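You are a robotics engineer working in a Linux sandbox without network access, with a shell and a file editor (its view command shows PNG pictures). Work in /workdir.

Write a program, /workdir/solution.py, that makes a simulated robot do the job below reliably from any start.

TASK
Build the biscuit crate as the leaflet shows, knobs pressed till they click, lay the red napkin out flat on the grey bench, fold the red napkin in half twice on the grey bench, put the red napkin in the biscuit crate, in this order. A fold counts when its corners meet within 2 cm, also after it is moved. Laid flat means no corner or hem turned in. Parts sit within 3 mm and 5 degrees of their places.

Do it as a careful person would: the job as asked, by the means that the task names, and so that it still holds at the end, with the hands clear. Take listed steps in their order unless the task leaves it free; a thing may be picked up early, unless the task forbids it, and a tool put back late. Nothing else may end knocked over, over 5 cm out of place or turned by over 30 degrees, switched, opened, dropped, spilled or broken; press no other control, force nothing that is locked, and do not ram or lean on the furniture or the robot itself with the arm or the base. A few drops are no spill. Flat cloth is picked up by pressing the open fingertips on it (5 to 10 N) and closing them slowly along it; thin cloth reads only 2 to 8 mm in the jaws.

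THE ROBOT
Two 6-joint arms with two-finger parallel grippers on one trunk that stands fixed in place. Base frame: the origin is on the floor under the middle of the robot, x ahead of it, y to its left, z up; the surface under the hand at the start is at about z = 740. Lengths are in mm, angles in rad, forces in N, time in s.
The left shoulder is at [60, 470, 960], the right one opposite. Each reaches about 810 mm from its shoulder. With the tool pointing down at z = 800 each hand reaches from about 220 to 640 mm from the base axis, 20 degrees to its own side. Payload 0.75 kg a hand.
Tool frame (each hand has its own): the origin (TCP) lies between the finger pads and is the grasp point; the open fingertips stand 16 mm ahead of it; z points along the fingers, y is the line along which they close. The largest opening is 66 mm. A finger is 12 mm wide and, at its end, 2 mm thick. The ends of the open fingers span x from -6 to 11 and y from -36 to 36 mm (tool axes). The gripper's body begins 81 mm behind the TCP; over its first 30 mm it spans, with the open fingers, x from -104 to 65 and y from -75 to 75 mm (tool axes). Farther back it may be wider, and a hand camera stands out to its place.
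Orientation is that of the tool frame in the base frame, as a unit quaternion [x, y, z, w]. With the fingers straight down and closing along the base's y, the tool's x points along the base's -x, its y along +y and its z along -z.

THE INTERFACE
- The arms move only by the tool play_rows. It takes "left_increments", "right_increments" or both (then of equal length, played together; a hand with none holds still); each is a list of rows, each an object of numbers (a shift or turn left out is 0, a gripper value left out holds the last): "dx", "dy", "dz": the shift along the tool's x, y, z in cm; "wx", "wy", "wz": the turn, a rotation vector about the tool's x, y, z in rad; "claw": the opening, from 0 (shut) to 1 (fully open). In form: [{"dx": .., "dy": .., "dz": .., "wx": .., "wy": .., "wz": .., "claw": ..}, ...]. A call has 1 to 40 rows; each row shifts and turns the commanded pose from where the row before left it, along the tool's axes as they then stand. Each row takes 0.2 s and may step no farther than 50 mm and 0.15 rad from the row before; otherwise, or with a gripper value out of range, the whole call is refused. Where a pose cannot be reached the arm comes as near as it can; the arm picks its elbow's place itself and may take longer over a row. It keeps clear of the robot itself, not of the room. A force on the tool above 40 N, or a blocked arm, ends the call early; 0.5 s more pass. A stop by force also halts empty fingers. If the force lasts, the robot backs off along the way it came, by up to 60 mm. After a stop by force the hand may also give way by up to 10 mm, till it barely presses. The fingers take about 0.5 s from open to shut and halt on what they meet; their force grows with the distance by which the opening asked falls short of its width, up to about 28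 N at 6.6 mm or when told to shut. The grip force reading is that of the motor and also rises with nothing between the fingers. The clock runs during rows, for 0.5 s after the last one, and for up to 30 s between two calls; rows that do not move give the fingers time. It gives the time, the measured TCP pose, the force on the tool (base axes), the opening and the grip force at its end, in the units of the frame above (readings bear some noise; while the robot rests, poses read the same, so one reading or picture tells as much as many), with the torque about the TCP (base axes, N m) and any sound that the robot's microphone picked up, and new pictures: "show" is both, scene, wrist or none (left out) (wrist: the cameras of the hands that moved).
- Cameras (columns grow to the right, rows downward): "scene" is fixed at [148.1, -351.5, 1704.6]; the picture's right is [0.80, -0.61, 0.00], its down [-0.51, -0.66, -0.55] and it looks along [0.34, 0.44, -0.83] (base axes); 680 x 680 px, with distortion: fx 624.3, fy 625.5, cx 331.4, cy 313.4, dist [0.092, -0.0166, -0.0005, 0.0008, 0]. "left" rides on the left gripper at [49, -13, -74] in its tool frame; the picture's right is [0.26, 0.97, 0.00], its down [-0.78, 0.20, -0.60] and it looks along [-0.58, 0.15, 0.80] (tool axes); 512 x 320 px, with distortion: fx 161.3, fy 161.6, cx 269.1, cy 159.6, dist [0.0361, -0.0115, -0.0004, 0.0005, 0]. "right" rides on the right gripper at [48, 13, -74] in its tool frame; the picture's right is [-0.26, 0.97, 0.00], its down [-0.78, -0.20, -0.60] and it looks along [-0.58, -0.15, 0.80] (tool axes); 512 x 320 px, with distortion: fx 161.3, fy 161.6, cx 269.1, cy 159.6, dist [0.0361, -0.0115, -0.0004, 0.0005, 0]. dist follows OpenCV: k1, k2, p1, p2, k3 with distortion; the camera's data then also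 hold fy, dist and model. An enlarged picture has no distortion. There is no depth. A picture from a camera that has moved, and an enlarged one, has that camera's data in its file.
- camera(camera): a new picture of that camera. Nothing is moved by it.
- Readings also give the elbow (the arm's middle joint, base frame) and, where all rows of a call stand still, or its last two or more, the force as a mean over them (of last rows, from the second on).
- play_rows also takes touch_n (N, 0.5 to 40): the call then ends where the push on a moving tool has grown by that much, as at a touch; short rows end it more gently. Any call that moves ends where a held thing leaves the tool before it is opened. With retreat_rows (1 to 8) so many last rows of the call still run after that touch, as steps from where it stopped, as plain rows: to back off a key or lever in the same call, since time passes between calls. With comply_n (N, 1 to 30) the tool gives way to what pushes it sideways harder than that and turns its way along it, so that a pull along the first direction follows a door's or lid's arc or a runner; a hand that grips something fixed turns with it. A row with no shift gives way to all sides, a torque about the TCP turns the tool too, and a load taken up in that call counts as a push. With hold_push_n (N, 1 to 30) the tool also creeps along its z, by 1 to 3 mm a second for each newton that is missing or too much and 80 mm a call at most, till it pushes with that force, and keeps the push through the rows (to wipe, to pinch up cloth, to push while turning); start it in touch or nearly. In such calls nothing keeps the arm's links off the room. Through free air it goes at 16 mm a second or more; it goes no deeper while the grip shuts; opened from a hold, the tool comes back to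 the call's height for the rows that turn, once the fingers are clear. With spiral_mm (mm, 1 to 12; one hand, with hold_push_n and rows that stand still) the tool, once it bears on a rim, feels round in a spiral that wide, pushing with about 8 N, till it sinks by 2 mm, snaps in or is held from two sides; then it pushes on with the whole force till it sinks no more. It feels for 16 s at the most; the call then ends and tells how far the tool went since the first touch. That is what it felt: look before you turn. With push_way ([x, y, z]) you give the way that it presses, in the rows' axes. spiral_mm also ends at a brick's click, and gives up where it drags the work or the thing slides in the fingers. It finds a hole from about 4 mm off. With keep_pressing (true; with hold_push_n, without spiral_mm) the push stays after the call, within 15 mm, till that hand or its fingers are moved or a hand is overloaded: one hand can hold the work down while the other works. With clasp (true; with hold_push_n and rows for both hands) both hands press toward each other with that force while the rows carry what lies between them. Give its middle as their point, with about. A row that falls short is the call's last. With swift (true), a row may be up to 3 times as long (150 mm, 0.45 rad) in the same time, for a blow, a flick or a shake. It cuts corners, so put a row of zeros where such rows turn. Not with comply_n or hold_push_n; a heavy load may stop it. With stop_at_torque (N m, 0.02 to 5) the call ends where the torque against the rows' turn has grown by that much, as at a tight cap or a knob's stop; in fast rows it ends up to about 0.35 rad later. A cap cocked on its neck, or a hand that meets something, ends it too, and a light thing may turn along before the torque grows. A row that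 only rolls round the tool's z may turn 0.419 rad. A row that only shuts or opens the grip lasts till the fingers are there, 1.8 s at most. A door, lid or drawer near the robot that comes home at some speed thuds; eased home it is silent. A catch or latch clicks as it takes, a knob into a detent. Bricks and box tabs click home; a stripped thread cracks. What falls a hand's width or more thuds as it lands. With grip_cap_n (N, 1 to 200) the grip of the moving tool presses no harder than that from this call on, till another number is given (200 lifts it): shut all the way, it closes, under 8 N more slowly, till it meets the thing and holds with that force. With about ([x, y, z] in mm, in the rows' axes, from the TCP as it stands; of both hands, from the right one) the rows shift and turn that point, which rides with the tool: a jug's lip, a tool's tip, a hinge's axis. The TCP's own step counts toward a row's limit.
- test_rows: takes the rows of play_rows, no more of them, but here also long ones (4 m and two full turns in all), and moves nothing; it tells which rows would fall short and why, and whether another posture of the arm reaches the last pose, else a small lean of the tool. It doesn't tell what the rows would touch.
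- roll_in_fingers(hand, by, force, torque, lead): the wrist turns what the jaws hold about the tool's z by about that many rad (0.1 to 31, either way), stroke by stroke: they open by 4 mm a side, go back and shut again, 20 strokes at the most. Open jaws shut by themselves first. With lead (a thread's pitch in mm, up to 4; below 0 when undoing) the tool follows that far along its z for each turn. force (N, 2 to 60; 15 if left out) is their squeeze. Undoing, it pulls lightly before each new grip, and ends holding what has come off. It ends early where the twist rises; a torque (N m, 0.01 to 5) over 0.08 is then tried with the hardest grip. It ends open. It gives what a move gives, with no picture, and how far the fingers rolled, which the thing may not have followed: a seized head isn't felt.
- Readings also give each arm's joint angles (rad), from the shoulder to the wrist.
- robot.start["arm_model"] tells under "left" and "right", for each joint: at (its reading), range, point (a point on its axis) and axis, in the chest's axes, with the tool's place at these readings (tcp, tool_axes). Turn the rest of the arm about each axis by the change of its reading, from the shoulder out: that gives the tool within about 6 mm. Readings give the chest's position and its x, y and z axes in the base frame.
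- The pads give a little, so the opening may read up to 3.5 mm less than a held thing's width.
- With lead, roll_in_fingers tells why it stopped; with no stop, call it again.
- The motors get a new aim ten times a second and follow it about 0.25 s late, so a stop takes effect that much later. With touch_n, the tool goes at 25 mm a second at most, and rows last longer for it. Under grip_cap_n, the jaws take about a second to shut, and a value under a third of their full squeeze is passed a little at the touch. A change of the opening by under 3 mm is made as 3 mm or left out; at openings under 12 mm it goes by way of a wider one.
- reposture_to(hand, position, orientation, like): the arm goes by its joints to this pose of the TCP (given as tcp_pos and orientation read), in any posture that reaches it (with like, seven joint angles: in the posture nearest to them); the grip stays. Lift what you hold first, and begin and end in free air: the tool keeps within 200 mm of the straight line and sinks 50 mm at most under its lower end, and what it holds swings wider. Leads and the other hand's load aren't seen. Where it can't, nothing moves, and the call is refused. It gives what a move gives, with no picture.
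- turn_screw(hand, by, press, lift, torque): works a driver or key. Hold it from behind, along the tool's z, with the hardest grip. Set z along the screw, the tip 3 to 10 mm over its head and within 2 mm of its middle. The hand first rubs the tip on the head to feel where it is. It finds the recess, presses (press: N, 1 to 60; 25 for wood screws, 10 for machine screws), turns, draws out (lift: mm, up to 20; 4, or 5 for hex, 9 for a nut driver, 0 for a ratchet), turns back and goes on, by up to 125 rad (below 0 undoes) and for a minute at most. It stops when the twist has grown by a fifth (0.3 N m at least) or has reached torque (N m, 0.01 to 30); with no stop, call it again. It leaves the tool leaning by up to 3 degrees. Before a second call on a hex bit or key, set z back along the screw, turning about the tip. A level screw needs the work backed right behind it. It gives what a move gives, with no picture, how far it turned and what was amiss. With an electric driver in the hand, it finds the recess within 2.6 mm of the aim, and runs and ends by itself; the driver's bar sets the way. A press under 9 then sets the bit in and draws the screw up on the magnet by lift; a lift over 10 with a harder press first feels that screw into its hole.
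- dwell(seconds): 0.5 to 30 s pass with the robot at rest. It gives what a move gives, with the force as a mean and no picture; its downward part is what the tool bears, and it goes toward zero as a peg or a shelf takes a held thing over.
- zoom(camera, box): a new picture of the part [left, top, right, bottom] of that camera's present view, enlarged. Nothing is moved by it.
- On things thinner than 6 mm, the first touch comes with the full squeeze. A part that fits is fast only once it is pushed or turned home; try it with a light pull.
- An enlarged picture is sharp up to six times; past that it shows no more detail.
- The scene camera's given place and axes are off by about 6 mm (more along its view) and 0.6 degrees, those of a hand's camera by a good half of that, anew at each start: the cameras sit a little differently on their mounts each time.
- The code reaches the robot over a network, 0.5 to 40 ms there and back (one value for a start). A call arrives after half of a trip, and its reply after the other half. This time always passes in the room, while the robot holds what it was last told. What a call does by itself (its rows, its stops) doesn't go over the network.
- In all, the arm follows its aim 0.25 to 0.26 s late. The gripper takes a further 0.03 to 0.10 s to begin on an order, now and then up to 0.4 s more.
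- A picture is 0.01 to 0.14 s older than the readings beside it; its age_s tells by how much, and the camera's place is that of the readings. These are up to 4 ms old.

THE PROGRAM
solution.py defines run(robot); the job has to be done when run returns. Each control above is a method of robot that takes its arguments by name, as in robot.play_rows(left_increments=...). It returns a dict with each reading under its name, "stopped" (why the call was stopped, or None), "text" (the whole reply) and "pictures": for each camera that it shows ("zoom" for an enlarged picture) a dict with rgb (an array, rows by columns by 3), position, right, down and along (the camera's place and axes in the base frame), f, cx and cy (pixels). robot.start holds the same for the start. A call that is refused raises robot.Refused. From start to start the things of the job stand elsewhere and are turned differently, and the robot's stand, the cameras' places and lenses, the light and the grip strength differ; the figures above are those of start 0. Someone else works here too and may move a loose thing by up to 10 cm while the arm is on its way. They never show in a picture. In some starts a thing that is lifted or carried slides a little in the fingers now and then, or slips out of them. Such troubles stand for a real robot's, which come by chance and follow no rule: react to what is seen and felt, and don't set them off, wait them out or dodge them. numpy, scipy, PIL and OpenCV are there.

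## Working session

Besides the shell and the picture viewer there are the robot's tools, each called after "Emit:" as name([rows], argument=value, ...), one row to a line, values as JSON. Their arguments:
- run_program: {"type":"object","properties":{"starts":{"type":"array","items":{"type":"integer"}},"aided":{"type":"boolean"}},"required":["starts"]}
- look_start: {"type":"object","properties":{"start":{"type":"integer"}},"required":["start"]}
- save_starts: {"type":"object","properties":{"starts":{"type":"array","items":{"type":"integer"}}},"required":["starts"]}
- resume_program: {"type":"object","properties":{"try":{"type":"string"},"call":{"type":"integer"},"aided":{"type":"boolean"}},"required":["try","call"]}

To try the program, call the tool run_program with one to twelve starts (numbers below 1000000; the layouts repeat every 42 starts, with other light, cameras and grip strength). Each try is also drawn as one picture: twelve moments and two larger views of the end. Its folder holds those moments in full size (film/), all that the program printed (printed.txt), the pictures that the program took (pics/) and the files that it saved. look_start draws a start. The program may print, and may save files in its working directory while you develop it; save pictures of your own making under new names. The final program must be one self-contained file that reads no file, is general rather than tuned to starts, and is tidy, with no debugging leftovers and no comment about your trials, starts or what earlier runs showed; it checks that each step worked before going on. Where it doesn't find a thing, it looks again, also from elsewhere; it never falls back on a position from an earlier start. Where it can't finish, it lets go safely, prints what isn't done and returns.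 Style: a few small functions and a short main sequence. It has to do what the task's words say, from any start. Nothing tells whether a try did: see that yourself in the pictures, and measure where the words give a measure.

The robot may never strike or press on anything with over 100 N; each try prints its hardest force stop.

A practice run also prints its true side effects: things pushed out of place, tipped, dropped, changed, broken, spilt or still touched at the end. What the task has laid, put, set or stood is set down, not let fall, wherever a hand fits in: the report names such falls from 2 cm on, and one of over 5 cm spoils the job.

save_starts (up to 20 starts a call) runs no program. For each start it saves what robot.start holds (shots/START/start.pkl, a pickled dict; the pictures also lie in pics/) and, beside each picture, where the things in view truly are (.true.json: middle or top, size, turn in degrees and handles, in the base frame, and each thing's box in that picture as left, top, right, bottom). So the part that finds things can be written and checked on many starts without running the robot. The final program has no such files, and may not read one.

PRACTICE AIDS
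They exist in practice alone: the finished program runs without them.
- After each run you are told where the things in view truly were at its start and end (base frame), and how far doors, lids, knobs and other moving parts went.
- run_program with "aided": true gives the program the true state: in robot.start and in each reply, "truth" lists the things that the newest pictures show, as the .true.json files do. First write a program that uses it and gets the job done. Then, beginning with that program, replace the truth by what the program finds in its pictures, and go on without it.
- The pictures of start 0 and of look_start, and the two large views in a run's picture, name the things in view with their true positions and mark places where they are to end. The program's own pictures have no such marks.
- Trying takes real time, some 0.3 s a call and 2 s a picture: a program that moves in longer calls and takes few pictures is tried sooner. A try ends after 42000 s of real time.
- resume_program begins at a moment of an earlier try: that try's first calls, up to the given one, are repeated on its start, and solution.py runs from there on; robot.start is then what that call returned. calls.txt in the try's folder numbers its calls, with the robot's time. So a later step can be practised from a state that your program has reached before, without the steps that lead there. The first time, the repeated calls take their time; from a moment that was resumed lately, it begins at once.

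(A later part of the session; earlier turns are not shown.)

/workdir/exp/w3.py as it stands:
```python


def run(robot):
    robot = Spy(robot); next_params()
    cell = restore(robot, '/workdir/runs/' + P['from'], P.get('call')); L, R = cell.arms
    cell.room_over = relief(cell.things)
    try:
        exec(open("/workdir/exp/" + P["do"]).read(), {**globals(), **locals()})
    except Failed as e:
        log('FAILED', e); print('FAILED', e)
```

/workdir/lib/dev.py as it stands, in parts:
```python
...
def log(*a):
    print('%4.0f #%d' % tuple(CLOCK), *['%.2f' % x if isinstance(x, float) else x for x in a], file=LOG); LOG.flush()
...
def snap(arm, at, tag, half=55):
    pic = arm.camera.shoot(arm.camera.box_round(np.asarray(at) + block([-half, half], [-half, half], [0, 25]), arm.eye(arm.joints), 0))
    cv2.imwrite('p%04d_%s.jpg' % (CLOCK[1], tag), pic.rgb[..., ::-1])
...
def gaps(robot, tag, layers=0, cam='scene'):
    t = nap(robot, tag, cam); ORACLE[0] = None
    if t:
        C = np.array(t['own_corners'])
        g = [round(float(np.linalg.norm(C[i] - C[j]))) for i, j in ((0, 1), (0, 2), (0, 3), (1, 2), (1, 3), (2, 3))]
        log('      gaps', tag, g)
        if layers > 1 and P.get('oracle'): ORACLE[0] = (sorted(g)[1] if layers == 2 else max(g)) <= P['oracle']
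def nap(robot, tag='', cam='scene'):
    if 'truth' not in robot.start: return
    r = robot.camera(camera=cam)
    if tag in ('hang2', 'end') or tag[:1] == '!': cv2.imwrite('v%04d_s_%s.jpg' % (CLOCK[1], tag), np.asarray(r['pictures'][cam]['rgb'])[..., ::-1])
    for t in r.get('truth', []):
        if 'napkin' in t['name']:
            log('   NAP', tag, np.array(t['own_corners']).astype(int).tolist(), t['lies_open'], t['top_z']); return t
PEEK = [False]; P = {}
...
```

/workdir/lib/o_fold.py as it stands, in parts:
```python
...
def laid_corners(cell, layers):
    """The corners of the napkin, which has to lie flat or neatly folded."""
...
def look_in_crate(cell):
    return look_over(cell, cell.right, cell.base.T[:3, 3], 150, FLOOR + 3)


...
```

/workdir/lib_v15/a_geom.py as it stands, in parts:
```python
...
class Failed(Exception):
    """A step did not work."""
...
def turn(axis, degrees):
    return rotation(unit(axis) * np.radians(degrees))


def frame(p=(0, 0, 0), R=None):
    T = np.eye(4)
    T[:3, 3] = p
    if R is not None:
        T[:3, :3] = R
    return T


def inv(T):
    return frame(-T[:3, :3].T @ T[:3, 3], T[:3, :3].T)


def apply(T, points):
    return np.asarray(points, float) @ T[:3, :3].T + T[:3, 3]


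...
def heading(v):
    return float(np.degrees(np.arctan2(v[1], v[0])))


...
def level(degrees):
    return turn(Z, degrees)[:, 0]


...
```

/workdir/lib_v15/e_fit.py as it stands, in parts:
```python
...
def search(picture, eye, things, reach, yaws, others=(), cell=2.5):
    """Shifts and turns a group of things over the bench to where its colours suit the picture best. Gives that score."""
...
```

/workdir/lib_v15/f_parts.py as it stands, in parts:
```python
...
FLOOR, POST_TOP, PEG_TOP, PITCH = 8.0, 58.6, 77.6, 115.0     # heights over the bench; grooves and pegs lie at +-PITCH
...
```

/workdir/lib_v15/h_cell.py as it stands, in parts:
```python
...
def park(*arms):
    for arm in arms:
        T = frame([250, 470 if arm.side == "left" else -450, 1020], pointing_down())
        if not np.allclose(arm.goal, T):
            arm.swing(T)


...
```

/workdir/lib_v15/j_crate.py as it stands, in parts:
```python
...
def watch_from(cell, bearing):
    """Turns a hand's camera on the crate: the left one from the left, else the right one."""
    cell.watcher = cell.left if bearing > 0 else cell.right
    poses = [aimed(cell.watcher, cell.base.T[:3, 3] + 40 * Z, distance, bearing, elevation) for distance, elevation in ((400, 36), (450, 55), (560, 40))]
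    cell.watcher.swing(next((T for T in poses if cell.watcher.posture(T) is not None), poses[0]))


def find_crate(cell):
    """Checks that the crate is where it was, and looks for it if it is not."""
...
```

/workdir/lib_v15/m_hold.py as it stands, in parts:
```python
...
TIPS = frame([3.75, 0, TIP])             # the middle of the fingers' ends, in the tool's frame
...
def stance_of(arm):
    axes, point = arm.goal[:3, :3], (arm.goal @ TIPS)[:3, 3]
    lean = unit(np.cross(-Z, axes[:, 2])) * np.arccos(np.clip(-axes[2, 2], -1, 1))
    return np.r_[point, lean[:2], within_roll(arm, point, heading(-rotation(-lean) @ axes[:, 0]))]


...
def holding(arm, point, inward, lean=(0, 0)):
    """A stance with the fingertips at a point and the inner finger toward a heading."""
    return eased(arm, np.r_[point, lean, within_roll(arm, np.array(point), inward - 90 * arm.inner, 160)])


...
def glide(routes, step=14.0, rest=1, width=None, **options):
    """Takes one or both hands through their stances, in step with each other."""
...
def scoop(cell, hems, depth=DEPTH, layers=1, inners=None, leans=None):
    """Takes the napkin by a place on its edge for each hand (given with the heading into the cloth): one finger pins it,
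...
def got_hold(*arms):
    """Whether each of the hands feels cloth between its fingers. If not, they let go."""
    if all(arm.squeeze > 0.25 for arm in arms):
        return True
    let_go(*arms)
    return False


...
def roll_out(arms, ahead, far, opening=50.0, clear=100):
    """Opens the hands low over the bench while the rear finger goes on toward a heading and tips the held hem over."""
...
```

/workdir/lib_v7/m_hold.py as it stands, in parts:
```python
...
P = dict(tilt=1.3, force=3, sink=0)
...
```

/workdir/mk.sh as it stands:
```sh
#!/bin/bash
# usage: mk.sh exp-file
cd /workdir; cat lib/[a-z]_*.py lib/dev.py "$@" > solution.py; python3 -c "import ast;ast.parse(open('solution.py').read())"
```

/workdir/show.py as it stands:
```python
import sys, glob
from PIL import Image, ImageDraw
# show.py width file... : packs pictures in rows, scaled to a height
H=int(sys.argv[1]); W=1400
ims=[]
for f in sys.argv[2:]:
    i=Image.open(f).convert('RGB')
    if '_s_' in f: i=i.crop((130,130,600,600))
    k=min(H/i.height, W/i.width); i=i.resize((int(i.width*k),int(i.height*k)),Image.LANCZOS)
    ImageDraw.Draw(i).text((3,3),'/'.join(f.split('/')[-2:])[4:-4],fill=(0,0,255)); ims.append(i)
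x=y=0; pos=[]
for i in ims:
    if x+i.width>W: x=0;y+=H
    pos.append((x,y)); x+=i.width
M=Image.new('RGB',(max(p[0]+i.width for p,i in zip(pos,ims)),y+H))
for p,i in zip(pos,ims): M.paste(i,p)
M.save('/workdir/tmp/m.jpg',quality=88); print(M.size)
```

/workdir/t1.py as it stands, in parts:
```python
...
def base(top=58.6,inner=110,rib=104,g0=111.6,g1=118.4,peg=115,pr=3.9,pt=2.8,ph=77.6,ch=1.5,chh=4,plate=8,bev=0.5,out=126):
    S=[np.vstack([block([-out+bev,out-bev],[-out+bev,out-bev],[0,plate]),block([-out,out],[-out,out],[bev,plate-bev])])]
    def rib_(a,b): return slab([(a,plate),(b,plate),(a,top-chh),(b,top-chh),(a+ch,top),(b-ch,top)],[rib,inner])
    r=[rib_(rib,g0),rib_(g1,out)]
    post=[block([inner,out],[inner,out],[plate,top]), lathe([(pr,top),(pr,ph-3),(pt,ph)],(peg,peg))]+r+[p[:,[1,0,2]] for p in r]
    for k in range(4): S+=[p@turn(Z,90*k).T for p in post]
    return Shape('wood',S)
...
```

```bash
cd /workdir; cat tmp/f2.py tmp/rel.py; grep -h "gaps laid\|NEAT" runs/101_start*/log.txt | cut -c1-150 | head -70; for d in runs/1[012]*_start13; do echo $d $(grep -h "gaps \(laid\|in \|out\)" $d/log.txt | sed 's/.*gaps//' | tr '\n' ';'); done
```

```text
import glob,re,sys,numpy as np
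for f in sorted(glob.glob('runs/%s_start*/log.txt'%sys.argv[1])):
    L=[l for l in open(f) if 'left the tool' not in l]
    for i,l in enumerate(L):
        if 'NAP pinched' in l:
            j=max(k for k in range(i) if 'NAP laid' in L[k])
            C0,C1=[np.array(eval(re.search(r'\[\[.*\]\]',x).group())) for x in (L[j],l)]
            lay=L[j].split('laid')[1][0]
            d=lambda C:[round(np.linalg.norm(C[a]-C[b])) for a,b in ((0,1),(0,2),(0,3),(1,2),(1,3),(2,3))]
            out=[x.split('out')[1].strip() for x in L[i:i+16] if 'gaps out' in x]
            txt=' '.join(x.split('#')[1].split(None,1)[1].strip() for x in L[j:i] if re.search('clamp|JAM|PINCHED',x))
            if lay==sys.argv[2]: print(f.split('/')[1], l.split()[1], d(C0), np.subtract(d(C0),d(C1)), txt, out)
import re,numpy as np,sys,glob,os
np.set_printoptions(precision=0,suppress=True,linewidth=200)
d=sys.argv[1] if len(sys.argv)>1 else max(glob.glob('runs/*/'),key=os.path.getmtime)
for l in open(d+'/log.txt'):
    m=re.search(r'NAP (\w+) (\[\[.*\]\])',l)
    if m and m.group(1) not in ('way',):
        C=np.array(eval(m.group(2)),float)
        print(m.group(1).ljust(8), C[3], [ (C[i]-C[3]).astype(int).tolist() for i in (0,1,2)], round(max(np.linalg.norm(a-b) for a in C for b in C)))
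    elif re.search('TRACE|SCOOPED|clamp|JAM|FAILED|NEAT|PINCHED|STOP',l): print(l.rstrip()[:150])
 903 #701       gaps laid1 [322, 475, 331, 327, 457, 338]
 948 #729       gaps laid2 [332, 341, 4, 17, 329, 338]
 948 #729 NEAT 2 [ 1.  4. 15. 16.] squares 32 regular 32 [3.3 3.6 3.6 4.4 4.7 7.5]
 976 #743       gaps laid2 [329, 336, 3, 16, 327, 334]
 976 #743 NEAT 2 [ 5.5  7.4 11.2 15.2] squares 33 regular 32 [ 4.7  4.8  5.   5.1  5.9 11.9]
1028 #775       gaps laid4 [42, 79, 103, 44, 80, 42]
1028 #775 NEAT 4 [ 2.8 12.7 17.9 36.2] squares 15 regular 14 [5.2 5.3 7.6 8.  8.7 9.5]
1511 #1019       gaps laid1 [331, 466, 328, 331, 464, 327]
1558 #1049       gaps laid2 [335, 343, 24, 8, 325, 332]
1558 #1049 NEAT 2 [-1.6 -0.6  8.8 20.8] squares 35 regular 35 [3.1 3.6 3.8 3.9 4.3 7.1]
1591 #1065       gaps laid2 [332, 340, 21, 9, 322, 330]
1591 #1065 NEAT 2 [ 3.2  9.2 12.  20. ] squares 32 regular 32 [4.2 4.2 4.5 5.1 5.2 5.6]
1637 #1095       gaps laid4 [81, 109, 104, 152, 150, 7]
1637 #1095 NEAT 4 [17.3 53.3 67.5 70.7] squares 20 regular 15 [ 8.9  9.   9.7  9.8 11.  11.4]
1820 #1190       gaps laid1 [318, 468, 331, 334, 462, 332]
1865 #1220       gaps laid2 [333, 343, 17, 11, 322, 332]
1865 #1220 NEAT 2 [ 4.2  4.2 11.2 21.2] squares 32 regular 32 [3.7 4.8 5.  5.3 5.5 6.4]
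1898 #1236       gaps laid2 [333, 341, 16, 10, 322, 331]
1898 #1236 NEAT 2 [ 1.   7.  18.2 22.2] squares 33 regular 32 [ 6.   6.3  6.3  6.8  7.3 11.9]
1931 #1259       gaps laid2 [296, 312, 8, 17, 304, 320]
1931 #1259 NEAT 2 [  7.9   8.3 -17.7  -3.7] squares 30 regular 28 [ 7.4  7.4  7.7  8.  12.8 15. ]
1979 #1290       gaps laid4 [14, 88, 182, 88, 184, 98]
1979 #1290 NEAT 4 [11.5 30.3 87.  87. ] squares 16 regular 13 [ 6.7  6.8  7.  12.4 12.9 13.6]
1146 #835       gaps laid1 [330, 470, 315, 330, 443, 318]
1192 #865       gaps laid2 [7, 337, 321, 330, 314, 30]
1192 #865 NEAT 2 [ 3.7 10.7  9.4 11.5] squares 32 regular 32 [3.2 3.4 3.5 4.2 4.5 4.9]
1427 #979       gaps laid1 [306, 468, 326, 318, 437, 332]
1472 #1009       gaps laid2 [325, 339, 9, 20, 318, 332]
1472 #1009 NEAT 2 [ 4.1 12.3  4.5 20.6] squares 33 regular 33 [4.7 4.9 5.1 5.6 6.3 6.5]
1505 #1025       gaps laid2 [322, 337, 9, 21, 315, 330]
1505 #1025 NEAT 2 [ 3.6  9.1 10.  23. ] squares 34 regular 33 [ 4.2  4.2  4.7  5.5  8.8 12.6]
1538 #1047       gaps laid2 [280, 301, 12, 24, 285, 306]
1538 #1047 NEAT 2 [  2.3  10.3 -25.2 -13.2] squares 27 regular 26 [ 3.3  3.3  4.7  5.6  5.9 21.3]
1589 #1078       gaps laid4 [35, 21, 26, 40, 39, 27]
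1589 #1078 NEAT 4 [ 6.6  7.  11.  15.4] squares 20 regular 19 [ 7.   7.3  7.9  8.2  8.7 10.5]
1197 #920       gaps laid1 [334, 472, 333, 331, 460, 320]
1255 #951       gaps laid2 [337, 339, 4, 4, 333, 335]
1255 #951 NEAT 2 [ 8.  10.   9.6 13.6] squares 32 regular 32 [4.1 4.3 4.7 4.8 5.  5.6]
1286 #967       gaps laid2 [335, 338, 3, 4, 332, 335]
1286 #967 NEAT 2 [ 7.8  8.8 11.5 13.5] squares 32 regular 32 [4.1 4.6 4.6 4.7 4.8 5.2]
1334 #997       gaps laid4 [5, 103, 75, 104, 78, 56]
1334 #997 NEAT 4 [-2.3  9.  14.5 30.7] squares 14 regular 12 [ 5.3  5.8  6.2  8.2  9.5 10.2]
1675 #1174       gaps laid1 [336, 473, 328, 329, 464, 332]
1692 #1191       gaps laid1 [336, 473, 328, 329, 464, 332]
1708 #1208       gaps laid1 [336, 473, 328, 329, 464, 332]
1724 #1225       gaps laid1 [336, 473, 328, 329, 464, 332]
1740 #1242       gaps laid1 [336, 473, 328, 329, 464, 332]
1756 #1259       gaps laid1 [336, 473, 328, 329, 464, 332]
1313 #928       gaps laid1 [326, 468, 331, 329, 463, 329]
1359 #958       gaps laid2 [330, 336, 5, 13, 325, 331]
1359 #958 NEAT 2 [-5.   2.9 10.  14. ] squares 32 regular 31 [ 3.7  3.8  4.   4.1  4.4 10.8]
1390 #974       gaps laid2 [327, 333, 4, 13, 323, 329]
1390 #974 NEAT 2 [ 0.   6.1  1.1 13.1] squares 30 regular 30 [4.7 4.8 4.9 5.1 5.1 5.6]
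1453 #1012       gaps laid4 [13, 5, 3, 15, 13, 4]
1453 #1012 NEAT 4 [-1.5 -0.4  4.8 17.8] squares 16 regular 14 [ 3.1  3.2  6.5  7.1 10.2 10.6]
1505 #1035       gaps laid [10, 7, 2, 17, 12, 5]
1511 #1042 NEAT 4 [13.5 16.1 18.  24. ] squares 17 regular 17 [3.5 3.7 4.  4.1 4.6 6.5]
 949 #727       gaps laid1 [331, 466, 330, 319, 455, 322]
 992 #755       gaps laid2 [30, 346, 333, 328, 315, 13]
 992 #755 NEAT 2 [-1.8  3.   8.  15. ] squares 35 regular 35 [3.  3.3 3.9 4.3 4.7 6.9]
1460 #977       gaps laid1 [328, 468, 331, 334, 467, 329]
1502 #1005       gaps laid2 [315, 331, 6, 22, 319, 335]
1502 #1005 NEAT 2 [3.4 4.4 6.3 9.3] squares 34 regular 34 [3.9 4.1 4.1 4.5 5.6 6. ]
1530 #1019       gaps laid2 [313, 329, 5, 22, 318, 333]
1530 #1019 NEAT 2 [1.  2.  7.6 9.6] squares 34 regular 34 [4.  4.4 4.7 5.  5.2 5.7]
1574 #1048       gaps laid4 [10, 11, 22, 21, 20, 25]
1574 #1048 NEAT 4 [0.8 3.5 6.3 9.8] squares 16 regular 16 [2.9 3.3 3.7 4.4 6.3 6.8]
1890 #1208       gaps laid1 [327, 470, 330, 320, 458, 334]
1934 #1236       gaps laid2 [9, 340, 337, 334, 331, 12]
1934 #1236 NEAT 2 [-3.5 -0.6  5.7 15.7] squares 33 regular 33 [4.1 4.6 4.9 5.4 5.4 5.8]
runs/101_start13 laid1 [322, 475, 331, 327, 457, 338]; out [332, 341, 4, 17, 329, 338]; laid2 [332, 341, 4, 17, 329, 338]; laid2 [329, 336, 3, 16, 327, 334]; out [42, 79, 103, 44, 80, 42]; laid4 [42, 79, 103, 44, 80, 42];
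runs/102_start13 laid2 [329, 336, 3, 16, 327, 334]; out [80, 46, 40, 40, 87, 69]; laid4 [80, 46, 40, 40, 87, 69];
runs/103_start13 laid2 [329, 336, 3, 16, 327, 334]; laid2 [229, 271, 17, 45, 241, 283];
runs/104_start13 laid2 [329, 336, 3, 16, 327, 334];
runs/105_start13 laid2 [329, 336, 3, 16, 327, 334]; out [40, 83, 107, 63, 93, 32]; laid4 [40, 83, 107, 63, 93, 32];
runs/106_start13 laid2 [329, 336, 3, 16, 327, 334]; laid2 [287, 303, 19, 21, 301, 317]; out [41, 14, 21, 48, 53, 8]; laid4 [41, 14, 21, 48, 53, 8];
runs/107_start13 laid2 [329, 336, 3, 16, 327, 334]; out [72, 105, 76, 65, 43, 29]; laid4 [72, 105, 76, 65, 43, 29];
runs/108_start13 laid2 [329, 336, 3, 16, 327, 334]; out [41, 84, 111, 83, 109, 28]; laid4 [41, 84, 111, 83, 109, 28];
runs/109_start13 laid2 [329, 336, 3, 16, 327, 334]; out [47, 92, 138, 82, 148, 74]; laid4 [47, 92, 138, 82, 148, 74];
runs/110_start13 laid2 [329, 336, 3, 16, 327, 334];
runs/111_start13 laid2 [329, 336, 3, 16, 327, 334]; out [6, 160, 3, 166, 9, 158]; laid4 [6, 160, 3, 166, 9, 158];
runs/112_start13
runs/113_start13
runs/114_start13
runs/115_start13 laid2 [329, 336, 3, 16, 327, 334]; out [28, 114, 144, 99, 166, 175]; laid4 [28, 114, 144, 99, 166, 175];
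runs/116_start13
runs/117_start13 laid2 [329, 336, 3, 16, 327, 334]; laid2 [327, 326, 2, 13, 326, 325]; out [8, 12, 3, 11, 6, 10]; laid4 [8, 12, 3, 11, 6, 10]; laid [29, 31, 45, 31, 51, 73]; in [30, 32, 44, 29, 53, 73];
runs/118_start13 laid4 [8, 12, 3, 11, 6, 10]; laid [13, 34, 6, 32, 10, 28]; out [18, 19, 3, 21, 15, 18]; laid4 [18, 19, 3, 21, 15, 18]; laid [17, 39, 10, 41, 19, 49]; out [10, 18, 14, 21, 13, 30]; laid4 [10, 18, 14, 21, 13, 30]; laid [12, 36, 10, 41, 11, 45]; in [7, 21, 18, 17, 20, 37];
runs/119_start13 laid4 [8, 12, 3, 11, 6, 10]; laid [22, 75, 82, 54, 65, 64]; out [21, 80, 82, 59, 67, 53]; laid4 [21, 80, 82, 59, 67, 53];
runs/120_start13 laid4 [8, 12, 3, 11, 6, 10]; laid4 [6, 11, 3, 10, 5, 9]; laid [30, 36, 42, 11, 68, 69]; out [16, 21, 49, 14, 61, 59]; laid4 [16, 21, 49, 14, 61, 59];
runs/121_start13 laid4 [8, 12, 3, 11, 6, 10];
runs/122_start13 laid4 [8, 12, 3, 11, 6, 10]; laid4 [7, 10, 2, 16, 6, 12];
runs/123_start13 laid4 [8, 12, 3, 11, 6, 10]; laid4 [6, 11, 3, 10, 6, 9]; laid [1, 18, 57, 17, 57, 54]; out [2, 19, 57, 18, 57, 56]; laid4 [2, 19, 57, 18, 57, 56]; laid [16, 15, 58, 16, 52, 45]; out [16, 13, 58, 15, 53, 47]; laid4 [16, 13, 58, 15, 53, 47]; laid [15, 6, 63, 15, 58, 59]; out [15, 6, 63, 15, 58, 59];
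runs/124_start13 laid4 [8, 12, 3, 11, 6, 10]; laid4 [6, 10, 2, 10, 6, 9]; out [11, 29, 58, 25, 50, 70]; laid4 [11, 29, 58, 25, 50, 70]; out [8, 35, 57, 34, 52, 83];
runs/125_start13 laid4 [6, 10, 2, 10, 6, 9]; in [17, 18, 20, 4, 33, 33];
runs/126_start13 laid4 [6, 10, 2, 10, 6, 9]; in [6, 9, 20, 10, 25, 22];
runs/127_start13 laid2 [332, 341, 4, 17, 329, 338]; laid2 [330, 340, 5, 17, 325, 335]; out [17, 12, 24, 5, 15, 18]; laid4 [17, 12, 24, 5, 15, 18]; in [38, 41, 17, 8, 25, 29];
runs/128_start13 laid4 [6, 10, 2, 10, 6, 9]; laid [26, 32, 44, 7, 66, 72]; out [26, 32, 44, 7, 66, 72]; laid4 [26, 32, 44, 7, 66, 72];
runs/129_start13 laid4 [6, 10, 2, 10, 6, 9]; laid [7, 20, 14, 16, 18, 31]; out [8, 15, 12, 11, 17, 20]; laid4 [8, 15, 12, 11, 17, 20]; laid [12, 16, 17, 5, 23, 27]; out [10, 16, 27, 9, 36, 42];
```

```bash
cd /workdir; cat > tmp/f1.py <<'E'
import glob,re,sys,numpy as np
np.set_printoptions(precision=0,suppress=True,linewidth=220)
for run in sys.argv[1:]:
  for f in sorted(glob.glob('runs/%s_start*/log.txt'%run)):
    L=[l for l in open(f)]
    get=lambda x: np.array(eval(re.search(r'\[\[.*\]\]',x).group()),float)
    flat=None
    for i,l in enumerate(L):
        if 'NAP laid1' in l: flat=get(l); seq={}
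        elif flat is not None and re.search('NAP (pinched|hung|out)',l): seq[re.search('NAP (\w+)',l).group(1)]=get(l)
        elif 'NAP laid2' in l and flat is not None:
            C=get(l); o=np.argsort(flat[:,0]); near=o[:2][np.argsort(flat[o[:2],1])]; far=o[2:][np.argsort(flat[o[2:],1])]
            print(f.split('/')[1].ljust(12), l.split()[1].ljust(6), 'flat', flat[np.r_[near,far]].astype(int).tolist(), '| top-bottom R', C[near[0]]-C[far[0]], 'L', C[near[1]]-C[far[1]], '| hung', [ (seq['hung'][a]-seq['hung'][b]).astype(int).tolist() for a,b in zip(near,far)] if 'hung' in seq else '')
            flat=None
E
python3 tmp/f1.py 101 097
```

```text
101_start13  #729   flat [[294, -184, 741], [293, 154, 743], [620, -165, 754], [624, 157, 742]] | top-bottom R [  5.  -9. -13.] L [-2. -3. -1.] | hung [[-30, -10, -12], [-14, -6, -1]]
101_start16  #1049  flat [[279, -158, 742], [301, 172, 741], [606, -178, 741], [631, 148, 743]] | top-bottom R [-22.  -9.   0.] L [-1. -7. -3.] | hung [[-35, -13, 8], [-2, -6, 1]]
101_start16  #1220  flat [[293, -165, 741], [296, 167, 741], [627, -155, 741], [627, 163, 741]] | top-bottom R [ -5. -10.   2.] L [ 13. -11.  -1.] | hung [[0, -10, 3], [8, -14, -8]]
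101_start18  #865   flat [[296, -183, 741], [273, 146, 741], [611, -140, 757], [602, 174, 741]] | top-bottom R [ 15. -17. -20.] L [ 1. -7.  0.] | hung [[-13, -18, -18], [2, -12, -2]]
101_start18  #1009  flat [[279, -155, 741], [303, 176, 741], [597, -147, 753], [628, 157, 757]] | top-bottom R [  9. -14. -11.] L [-4. -7. -5.] | hung [[-37, -21, -20], [-14, -10, 3]]
101_start2   #951   flat [[267, -141, 751], [271, 179, 743], [599, -160, 741], [602, 174, 741]] | top-bottom R [-2.  4.  0.] L [-4.  2.  0.] | hung [[-17, 5, 5], [-5, 1, 1]]
101_start22  #958   flat [[302, -183, 741], [291, 146, 741], [631, -168, 751], [622, 158, 741]] | top-bottom R [-7. -6. -9.] L [-1. -5. -1.] | hung [[-13, -5, -2], [-1, -5, 2]]
101_start29  #755   flat [[321, -167, 741], [317, 163, 741], [651, -146, 753], [639, 173, 741]] | top-bottom R [-22. -17. -10.] L [  0. -13.   1.] | hung [[-50, -15, 6], [-2, -11, 3]]
101_start29  #1005  flat [[300, -162, 744], [298, 166, 741], [631, -161, 743], [632, 168, 741]] | top-bottom R [-4.  4. -3.] L [-15. -16.   1.] | hung [[-9, 5, 1], [1, -10, 11]]
101_start29  #1236  flat [[297, -155, 742], [301, 175, 741], [631, -159, 750], [628, 161, 741]] | top-bottom R [-12.   3.   0.] L [-6.  6.  2.] | hung [[-6, 3, 6], [-2, 8, -4]]
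101_start4   #1075  flat [[275, -154, 741], [290, 179, 741], [606, -170, 745], [603, 146, 758]] | top-bottom R [-3.  5.  0.] L [ 12.  14. -19.] | hung [[-17, 5, 1], [-38, 18, -19]]
101_start4   #1283  flat [[265, -163, 741], [294, 165, 745], [593, -192, 749], [603, 118, 757]] | top-bottom R [ 1.  3. -2.] L [ 20.  23. -18.] | hung [[-18, 2, -4], [-30, 23, -23]]
101_start7   #1159  flat [[300, -159, 746], [303, 174, 745], [630, -155, 741], [637, 163, 741]] | top-bottom R [-27.   4.   0.] L [-3.  5. -1.] | hung [[-26, 0, -3], [-3, 6, -1]]
101_start7   #1334  flat [[282, -166, 742], [289, 150, 752], [611, -173, 745], [617, 152, 753]] | top-bottom R [ 4.  0. -5.] L [ -2.   1. -13.] | hung [[-24, 5, -5], [-21, -12, -4]]
101_start9   #890   flat [[279, -159, 741], [279, 172, 741], [612, -162, 741], [613, 162, 741]] | top-bottom R [-3.  7. -2.] L [-4.  4.  0.] | hung [[-5, 11, 5], [-22, 2, 1]]
101_start9   #1074  flat [[275, -172, 741], [275, 164, 742], [610, -169, 741], [610, 158, 741]] | top-bottom R [ 1.  3. -1.] L [ 0.  3. -1.] | hung [[-2, 5, -1], [-1, 3, -2]]
097_start14  #308   flat [[304, -164, 741], [310, 163, 741], [632, -170, 741], [635, 163, 741]] | top-bottom R [-5.  1. -3.] L [-2. -1. -1.] | hung [[-21, 1, 3], [-24, 0, 7]]
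097_start25  #356   flat [[289, -174, 752], [301, 145, 744], [609, -190, 741], [635, 136, 741]] | top-bottom R [ 2. -9. -1.] L [-3.  1.  0.] | hung [[-15, -4, -5], [-17, -1, 2]]
097_start31  #275   flat [[287, -170, 752], [307, 143, 755], [609, -193, 756], [631, 137, 748]] | top-bottom R [-24. -29. -13.] L [-241.  -84.    9.] | hung [[-18, -41, 6], [-234, -101, 7]]
097_start31  #375   flat [[306, -167, 742], [301, 150, 747], [633, -166, 741], [596, 150, 741]] | top-bottom R [-17.   0.   7.] L [42.  5. -1.] | hung [[-4, 0, 2], [-6, 3, -50]]/workdir/tmp/f1.py:10: SyntaxWarning: invalid escape sequence '\w'
  elif flat is not None and re.search('NAP (pinched|hung|out)',l): seq[re.search('NAP (\w+)',l).group(1)]=get(l)
```

```bash
cd /workdir; python3 tmp/rel.py runs/118_start13; grep -h "PARAMS\|straddle" runs/118_start13/log.txt; cat exp/d_c.py; ls runs/118_start13/*.jpg | head -60 | xargs -n1 basename | tr '\n' ' '; diff <(sed -n '/^def take_folded/,/^def look_in/p' lib_v14/o_fold.py) /dev/null
```

```text
laid4    [608. -66. 741.] [[-1, -3, 1], [6, 0, 0], [1, 7, 7]] 12
1080 #816 NEAT 4 [-1.2  0.9  7.7  9.8] squares 16 regular 16 [3.6 3.6 3.7 5.2 5.5 8.6]
1103 #828   clamp [(4.3, 7.3)]
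1105 #829   SCOOPED 50 [4.3] [4.0] [6.1]
scooped  [576. -31. 774.] [[-3, 0, -6], [7, 7, 0], [-3, -9, 28]] 35
hang     [ 499.   56. 1063.] [[-2, 0, -7], [7, 6, 2], [-10, -10, 25]] 34
hang     [340.  33. 960.] [[-4, -3, -5], [6, 6, -3], [1, 2, 29]] 35
laid     [444. -65. 764.] [[-4, -3, -4], [6, 6, -5], [4, 8, 27]] 34
out      [465. -90. 741.] [[1, -3, 0], [-3, 15, 0], [11, 6, 13]] 21
laid4    [465. -90. 741.] [[1, -3, 0], [-3, 15, 0], [11, 6, 13]] 21
1134 #847 NEAT 4 [-8.  -4.5 -2.2  3.8] squares 17 regular 16 [ 4.7  4.9  5.2  5.3  6.  10.8]
1153 #857    STOP play_rows stopped in row 7 (right hand): the held thing left the tool; the commanded pose is now the measured one
1156 #858    STOP play_rows stopped in row 8 (right hand): the held thing left the tool; the commanded pose is now the measured one
1157 #861   clamp [(5.0, 12.3)]
1159 #862   SCOOPED 50 [5.0] [4.3] [10.4]
scooped  [424. -73. 763.] [[4, 4, 6], [9, 17, -3], [16, 26, 37]] 48
hang     [ 320.  -15. 1051.] [[1, 3, 8], [9, 17, 1], [7, 21, 42]] 47
hang     [450.  68. 944.] [[0, 0, 10], [12, 12, 9], [9, -2, 47]] 48
laid     [549. -33. 746.] [[0, 1, 10], [13, 12, 8], [4, 8, 48]] 49
out      [579. -68. 741.] [[11, -8, 3], [13, 1, 0], [26, -9, 13]] 30
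laid4    [579. -68. 741.] [[11, -8, 3], [13, 1, 0], [26, -9, 13]] 30
1190 #880 NEAT 4 [-6.1 -0.1  3.4  4.8] squares 16 regular 16 [3.1 4.  4.9 5.  5.9 6.6]
1212 #892   clamp [(3.3, 27.7)]
1214 #893   SCOOPED 50 [3.3] [3.3] [27.3]
scooped  [563. -48. 762.] [[6, 5, 8], [8, 8, -4], [35, 14, 26]] 46
hang     [ 485.   43. 1051.] [[3, 3, 9], [8, 8, -1], [26, 5, 35]] 44
hang     [ 292. -338.  971.] [[6, 7, 2], [5, 4, -10], [38, 21, 6]] 44
laid     [ 389. -445.  769.] [[6, 7, 3], [5, 5, -9], [39, 22, 7]] 45
in       [ 403. -461.  750.] [[17, 3, 5], [18, 9, 1], [31, 18, 7]] 37
1248 #912 NEAT 4 [-1.3  3.6  9.1 44.1] squares 15 regular 15 [1.3 1.7 1.7 3.  4.3 6.3]
   0 #0 PARAMS {'from': '117_start13/twice811.pkl', 'call': 811, 'do': 'd_c.py', 'oracle': 45, 'centres': [[410, -30], [530, 15]]}
1098 #825   straddle [ 4.1  1.8 -0.   2.1]
1151 #856   straddle [0.5 1.2 0.2 2.2]
1207 #889   straddle [ 4.   1.3 -0.3  1.7]
PEEK[0] = True
for centre in P['centres']:
    take_folded(cell)
    gaps(cell.robot, 'hang')
    lay_folded(R, frame([*centre, BENCH], turn(Z, 135)))
    gaps(cell.robot, 'out')
    look_over(cell, R, centre, 150, 3); 
put_in(cell); log('STOWED')
p0827_gr.jpg p0830_upr.jpg p0838_laidr.jpg p0860_gr.jpg p0863_upr.jpg p0871_laidr.jpg p0891_gr.jpg p0894_upr.jpg p0898_hangr.jpg p0906_laidr.jpg v0815_look.jpg v0819_look.jpg v0844_look.jpg v0846_look.jpg v0850_look.jpg v0877_look.jpg v0879_look.jpg v0883_look.jpg v0911_look.jpg 1,54d0
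< def take_folded(cell):
<     """Takes the folded napkin by the place where its four corners meet, having drawn it to where the hand can stand upright there."""
<     arm = cell.right
<     for _ in range(5 * (P.get('way') == 'B')):
<         corners = laid_corners(cell, 4)
<         crease = corners[[0, 3]].mean(0)
<         inward = heading(corners.mean(0) - crease)
<         if scoop(cell, {arm: (crease, inward)}, 36, 4, {arm: -1}, {arm: [0]}):
<             gaps(cell.robot, 'scooped')
<             now = stance_of(arm)[:3]
<             return glide({arm: [holding(arm, now + along * level(inward) + up * Z, inward) for along, up in ((20, 50), (80, 130), (90, 290))]}, 12)
<     for _ in range(5):
<         corners = laid_corners(cell, 4)
<         inward, by = heading(corners[3] - corners[1]), [490, -115, BENCH + 1] - corners[1]
<         if np.linalg.norm(by) > 50:
<             lead = max(corners, key=lambda corner: corner @ by)
<             first = holding(arm, lead + 42 * unit(corners.mean(0) - lead) + 3 * Z, heading(lead - arm.shoulder) + 90 * arm.inner)
<             slide({arm: [first, eased(arm, moved(first, by))]})
<         elif scoop(cell, {arm: (corners[1], inward)}, 54, 4, {arm: 1}, {arm: [0]}):
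<             gaps(cell.robot, 'scooped')
<             now = stance_of(arm)[:3]
<             return glide({arm: [holding(arm, now + along * level(inward) + up * Z, inward) for along, up in ((25, 60), (110, 180), (120, 290))]}, 12)
<     raise Failed("the folded napkin is not taken up")
< 
< 
< def put_in(cell):
<     """Lays the hanging napkin down from one corner of the crate toward the opposite one."""
<     arm = cell.right
< 
<     def route(*stops):
<         diagonal = cell.base.T @ frame(FLOOR * Z, turn(Z, 0 if P.get('way') == 'B' else 135))
<         return {arm: [holding(arm, apply(diagonal, [along, 0, up]), heading(diagonal[:, 0])) for along, up in stops]}
< 
<     take_folded(cell)
<     gaps(cell.robot, 'hang')
<     glide(route((70, 320)))
<     watch_from(cell, 100)
<     find_crate(cell)
<     if P.get('way') == 'B':
<         glide(route((80, 240), (92, 165)), 10, 3)
<         glide(route((90, 135), (55, 112), (10, 78), (-30, 40), (-48, 15)), 8, 2)
<     else:
<         glide(route((70, 320), (100, 215)), 10, 3)
<         glide(route((100, 190), (62, 140), (15, 88), (-26, 44), (-44, 13)), 8, 2)
<     gaps(cell.robot, 'laid', cam='left')
<     peek([arm], 'laid', 90)
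<     roll_out([arm], heading(cell.base.T[:, 0]) - (180 if P.get('way') == 'B' else 45), 20 if P.get('way') == 'B' else 28, 20 if P.get('way') == 'B' else 24, 180)
<     look = look_in_crate(cell)
<     gaps(cell.robot, 'in', 4, 'right')
<     if not neat(look, 4):
<         raise Failed("the napkin does not lie folded in the crate")
< 
< 
< def look_in_crate(cell):
```

```bash
cd /workdir; d=runs/118_start13; python3 show.py 330 $d/v0819_look.jpg $d/p0827_gr.jpg $d/p0830_upr.jpg $d/p0838_laidr.jpg $d/v0846_look.jpg $d/p0860_gr.jpg $d/p0863_upr.jpg $d/p0871_laidr.jpg $d/v0879_look.jpg; ls /workdir/shots | head; python3 - <<'E'
import json,glob
f=glob.glob('/workdir/shots/*/pics/000_scene.true.json')[0]
for t in json.load(open(f)):
    if 'napkin' in t['name']: print(t)
E
```

```text
(1386, 990)
0
1
10
11
12
13
14
15
16
17Traceback (most recent call last):
  File "<stdin>", line 4, in <module>
TypeError: string indices must be integers, not 'str'
```

View /workdir/tmp/m.jpg

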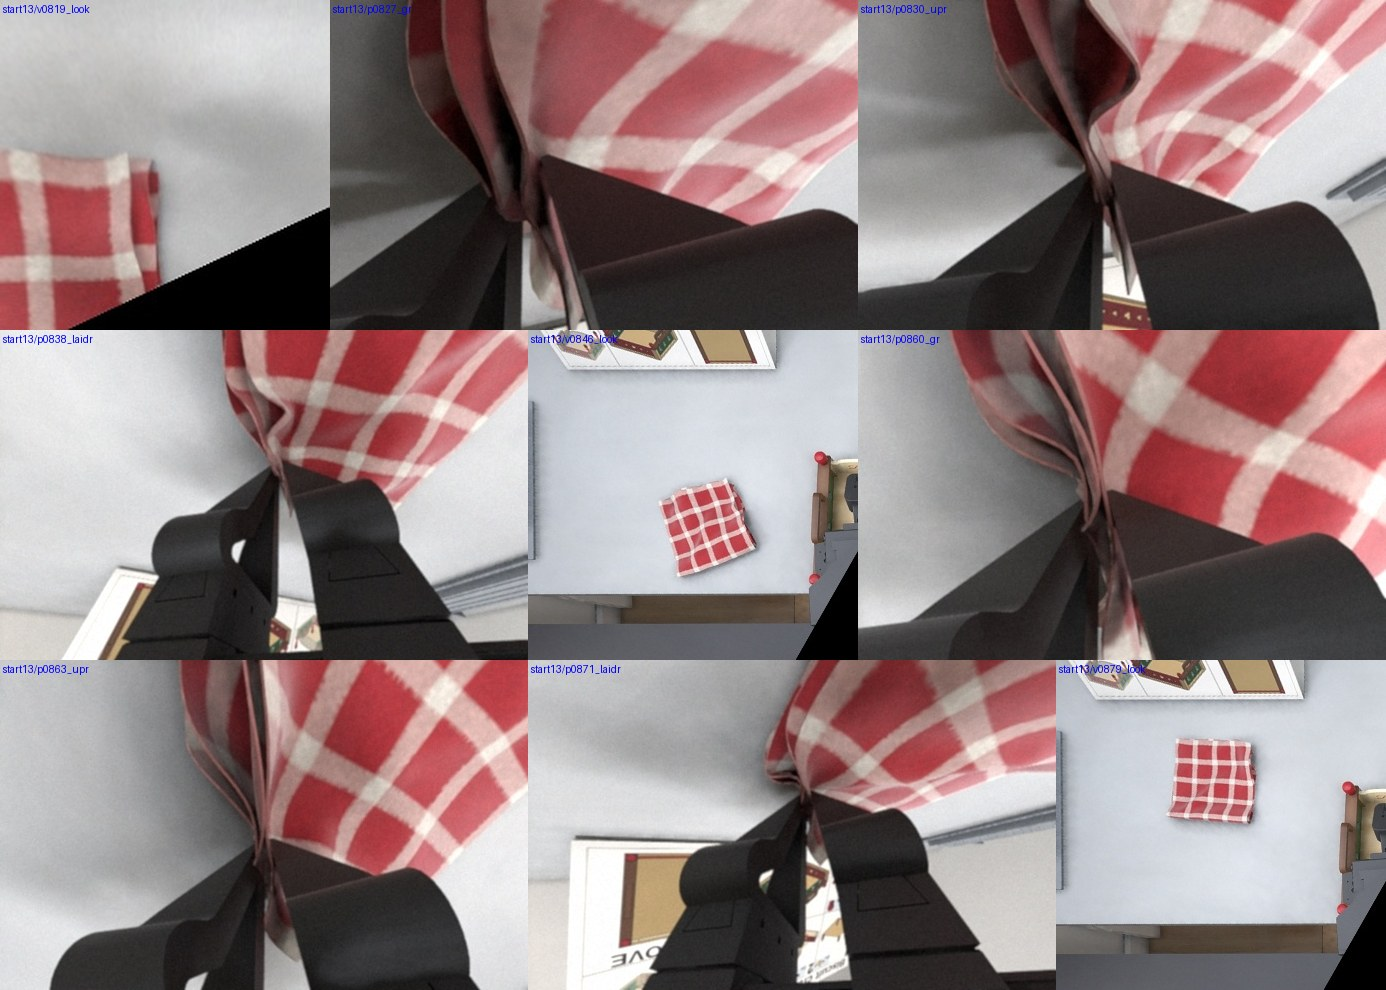

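```bash
cd /workdir; cat lib/f_parts.py; d=runs/126_start13; ls $d/*.jpg | xargs -n1 basename | tr '\n' ' '; python3 tmp/rel.py $d;  python3 show.py 300 $(ls $d/[pv]0*.jpg | sort -t/ -k3.2)
```

```text
# ---------------------------------------------------------------- the parts of the crate

FLOOR, POST_TOP, PEG_TOP, PITCH = 8.0, 58.6, 77.6, 115.0     # heights over the bench; grooves and pegs lie at +-PITCH


def base_shape():
    plate = np.vstack([block([-125.5, 125.5], [-125.5, 125.5], [0, FLOOR]), block([-126, 126], [-126, 126], [0.5, 7.5])])
    ribs = [slab([(a, FLOOR), (b, FLOOR), (a, POST_TOP - 4), (b, POST_TOP - 4), (a + 1.5, POST_TOP), (b - 1.5, POST_TOP)],
                 [104, 110]) for a, b in ((104, 111.6), (118.4, 126))]
    post = [block([110, 126], [110, 126], [FLOOR, POST_TOP]), *ribs, *(rib[:, [1, 0, 2]] for rib in ribs),
            lathe([(3.9, POST_TOP), (3.9, PEG_TOP - 3), (2.8, PEG_TOP)], (PITCH, PITCH))]
    return Shape("wood", [plate] + [solid @ turn(Z, 90 * k).T for k in range(4) for solid in post])


def side_shape(colour):
    arch = slab([(90 * np.cos(a), 50 + 22 * np.sin(a)) for a in np.linspace(0, np.pi, 25)], [-3, 3])
    return Shape(colour, [block([-109, 109], [-3, 3], [0, 50])] + [arch] * (colour == "cream"))


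def rail_shape():
    leg = [(46.8, 8), (37.3, 8), (37.3, 32)] + [(35.5 + 11.3 * np.cos(a), 30.7 + 11.3 * np.sin(a)) for a in np.linspace(0, np.pi / 2, 5)]
    solids = [block([-126, 126], [-11, 11], [0, 8]), block([-37.5, 37.5], [-6, 6], [32, 42])]
    return Shape("brown", solids + [slab([(s * x, z) for x, z in leg], [-6, 6]) for s in (1, -1)],
                 holes=[(np.array([s * PITCH, 0, 8]), 4.35) for s in (1, -1)])


BASE, RAIL = base_shape(), rail_shape()
RED, CREAM, GREEN = map(side_shape, ("red", "cream", "green"))
KNOB = Shape("red", [lathe([(8.8, 0), (8.8, 10.7)]), lathe([(8.8, 10.7), (11, 15.4), (11, 20), (7.8, 26), (3, 28)])])
BULB = np.array([0, 0, 17.7])            # the middle of a knob's head
RACK = Shape("grey", [block([-121, 121], [-68, 68], [0, 11.5])])
BOARD = Shape("grey", [block([-185, 135], [-75, 150], [-8, 0]), block([-100, 100], [75, 150], [0, 12])]
              + [lathe([(3, 0), (3, 8)], (-165, 37.5 + y), 8) for y in (-80, -27, 27, 80)], spacing=50)
p0840_gr.jpg p0843_upr.jpg p0852_hang.jpg p0855_way.jpg p0858_way.jpg p0861_way.jpg p0864_way.jpg p0867_way.jpg p0870_way.jpg p0873_way.jpg v0828_look.jpg v0832_look.jpg v0878_look.jpg laid4    [ 528. -170.  741.] [[1, -2, 1], [6, 1, 0], [0, 7, 6]] 10
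1103 #829 NEAT 4 [-0.3  2.7  6.2  7.2] squares 16 regular 16 [3.1 3.5 3.6 4.1 4.8 7.7]
1125 #841   clamp [(4.0, 5.1)]
1127 #842   SCOOPED 44 [4.0] [3.6] [4.7]
scooped  [ 532. -158.  741.] [[1, -3, 1], [6, 2, 0], [1, 6, 6]] 10
hang     [ 456. -110.  834.] [[19, -5, -2], [19, -5, 4], [31, -21, 12]] 39
hang     [ 524. -300.  802.] [[7, 29, -5], [11, 30, 1], [28, 48, 12]] 57
1141 #851 TRACE [216.  -3. 255.] [[175, -31, 54], [200, -15, 49], [204, -17, 55], [228, -15, 66]]
1144 #854 TRACE [129.   2. 242.] [[164, -20, 52], [178, -3, 47], [177, 1, 51], [183, -9, 62]]
1147 #857 TRACE [ 59.  -0. 192.] [[177, -19, 56], [193, -3, 53], [190, 3, 55], [191, -6, 63]]
1150 #860 TRACE [ 24.   1. 132.] [[178, -23, 67], [195, -9, 67], [192, -3, 68], [191, -11, 77]]
1152 #863 TRACE [ 4.  0. 92.] [[130, -23, 3], [137, -6, 16], [138, 1, 15], [135, 4, 14]]
1154 #866 TRACE [-21.  -1.  63.] [[129, -24, 3], [137, -7, 14], [138, 1, 14], [135, 2, 13]]
1156 #869 TRACE [-54.  -2.  38.] [[116, -22, 3], [124, -4, 4], [124, 2, 4], [118, 0, 9]]
1158 #872 TRACE [-87.  -2.  16.] [[91, -18, 3], [97, 0, 4], [96, 6, 4], [90, 3, 9]]
in       [ 453. -348.  751.] [[-8, 18, 1], [-12, 22, 0], [-15, 15, 6]] 25
1166 #879 NEAT 4 [20.3 23.3 23.8 47.1] squares 16 regular 16 [2.2 2.6 2.6 2.7 3.7 4.1]
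(1080, 1800)
```

View /workdir/tmp/m.jpg

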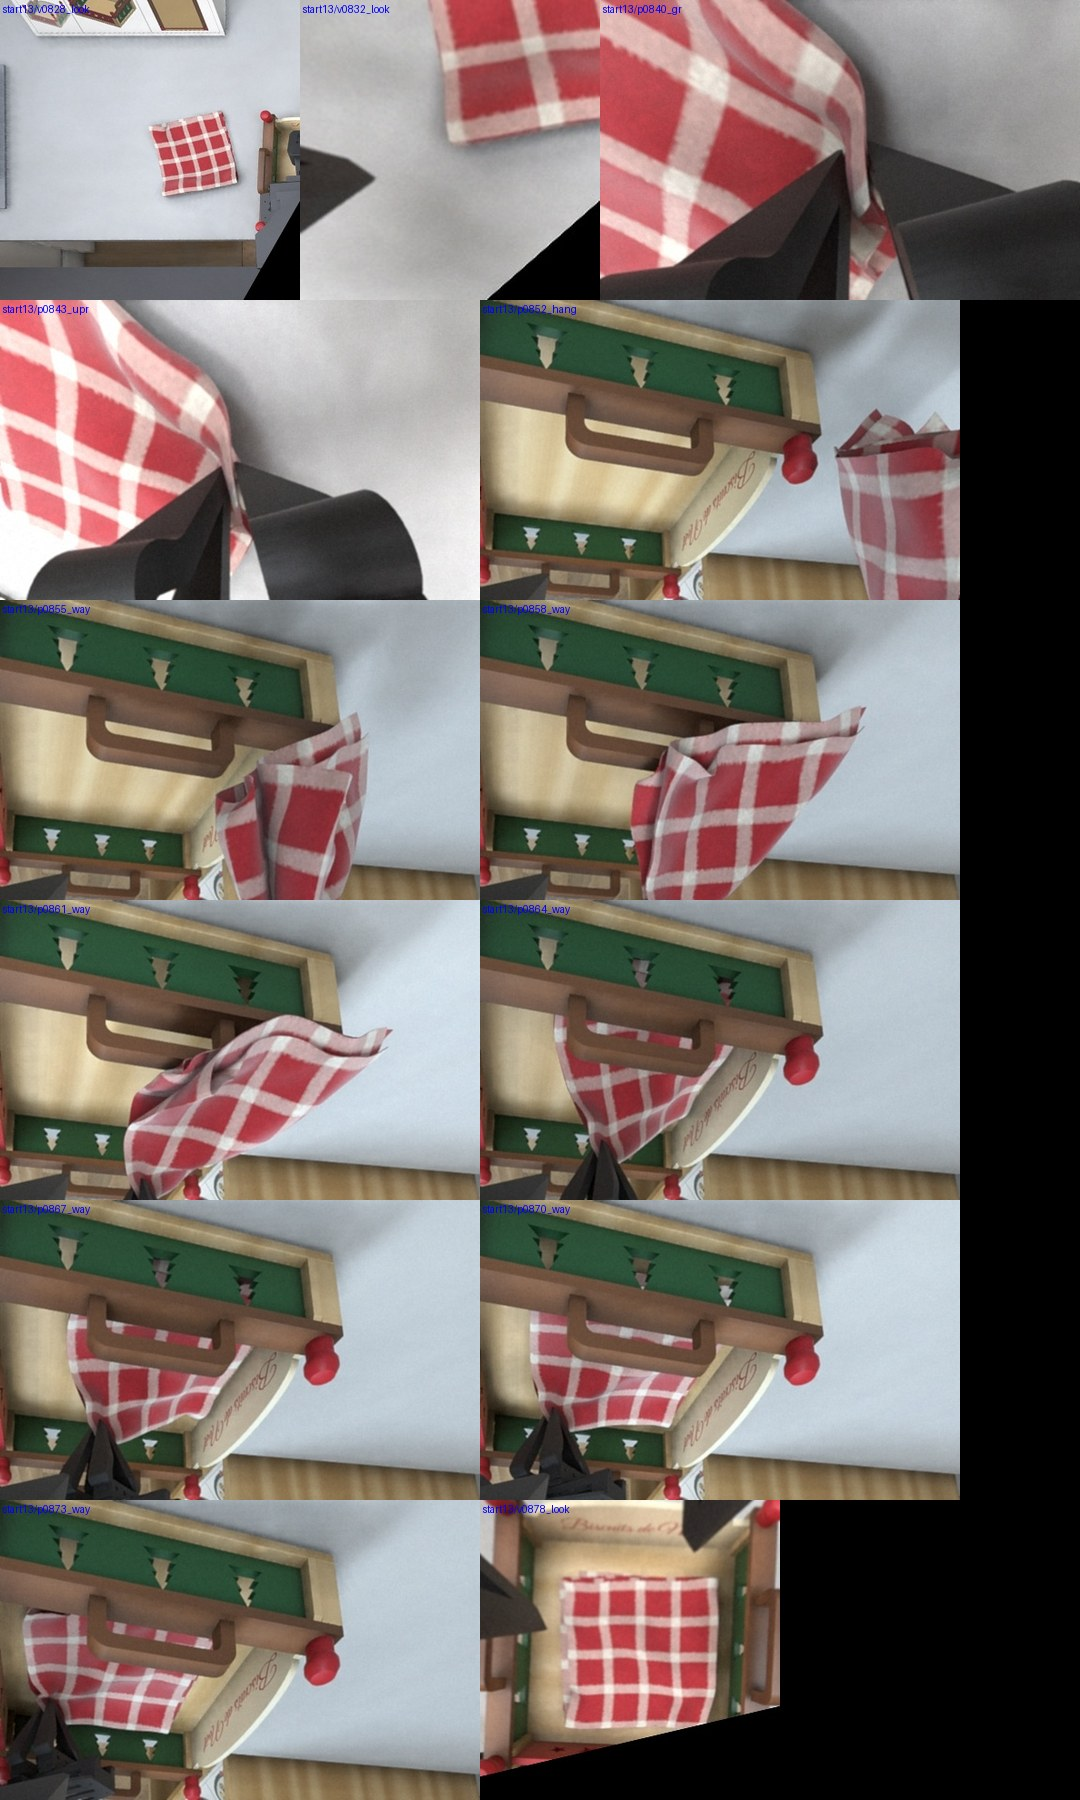

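```bash
cd /workdir; cat > exp/d_e.py <<'E'
PEEK[0] = P.get('peek', True)
arm = R
F = lambda: cell.base.T @ frame(FLOOR * Z, turn(Z, P['way']))
route = lambda *stops: {arm: [holding(arm, apply(F(), [along, 0, up]), heading(F()[:, 0])) for along, up in stops]}
corners = laid_corners(cell, 4)
spot = np.array(P['mix']) @ corners
inward = heading(np.array(P['toward']) @ corners - spot)
watch_from(cell, 100)
find_crate(cell)
if P.get('park', 1): park(L)
if not (scoop(cell, {arm: (spot, inward)}, P['depth'], 4) and got_hold(arm)): raise Failed('no hold')
gaps(robot, 'scooped')
now = stance_of(arm)[:3]
glide({arm: [holding(arm, now + along * level(inward) + up * Z, inward) for along, up in P['lift']]}, 10)
gaps(robot, 'hang')
glide(route(P['route'][0]), 10, 3)
watch_from(cell, 100)
for stop in P['route']:
    glide(route(stop), 8, 1)
    t = nap(robot, 'way', 'left')
    if t: log('TRACE', apply(inv(F()), (arm.pose @ TIPS)[:3, 3]).round(), apply(inv(F()), np.array(t['own_corners']))[[3, 0, 1, 2]].round().astype(int).tolist())
    if PEEK[0]: snap(L, apply(F(), [60, 0, 60]), 'way', 130)
roll_out([arm], heading(F()[:, 0]) + 180, *P.get('roll', (14, 22)), 180)
look = look_in_crate(cell)
gaps(robot, 'in', 4, 'right')
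E
echo '[{"from":"124_start13/slid824.pkl","call":824,"do":"d_e.py","oracle":70,"pin":10,"way":0,"mix":[0,0,0.5,0.5],"toward":[0.5,0.5,0,0],"depth":40,"lift":[[20,60],[70,140],[70,200]],"route":[[190,205],[110,190],[50,150],[10,105],[-20,65],[-48,35],[-70,14]]}]' > tmp/params.json; ./mk.sh exp/w3.py
```

```text
(no output)
```

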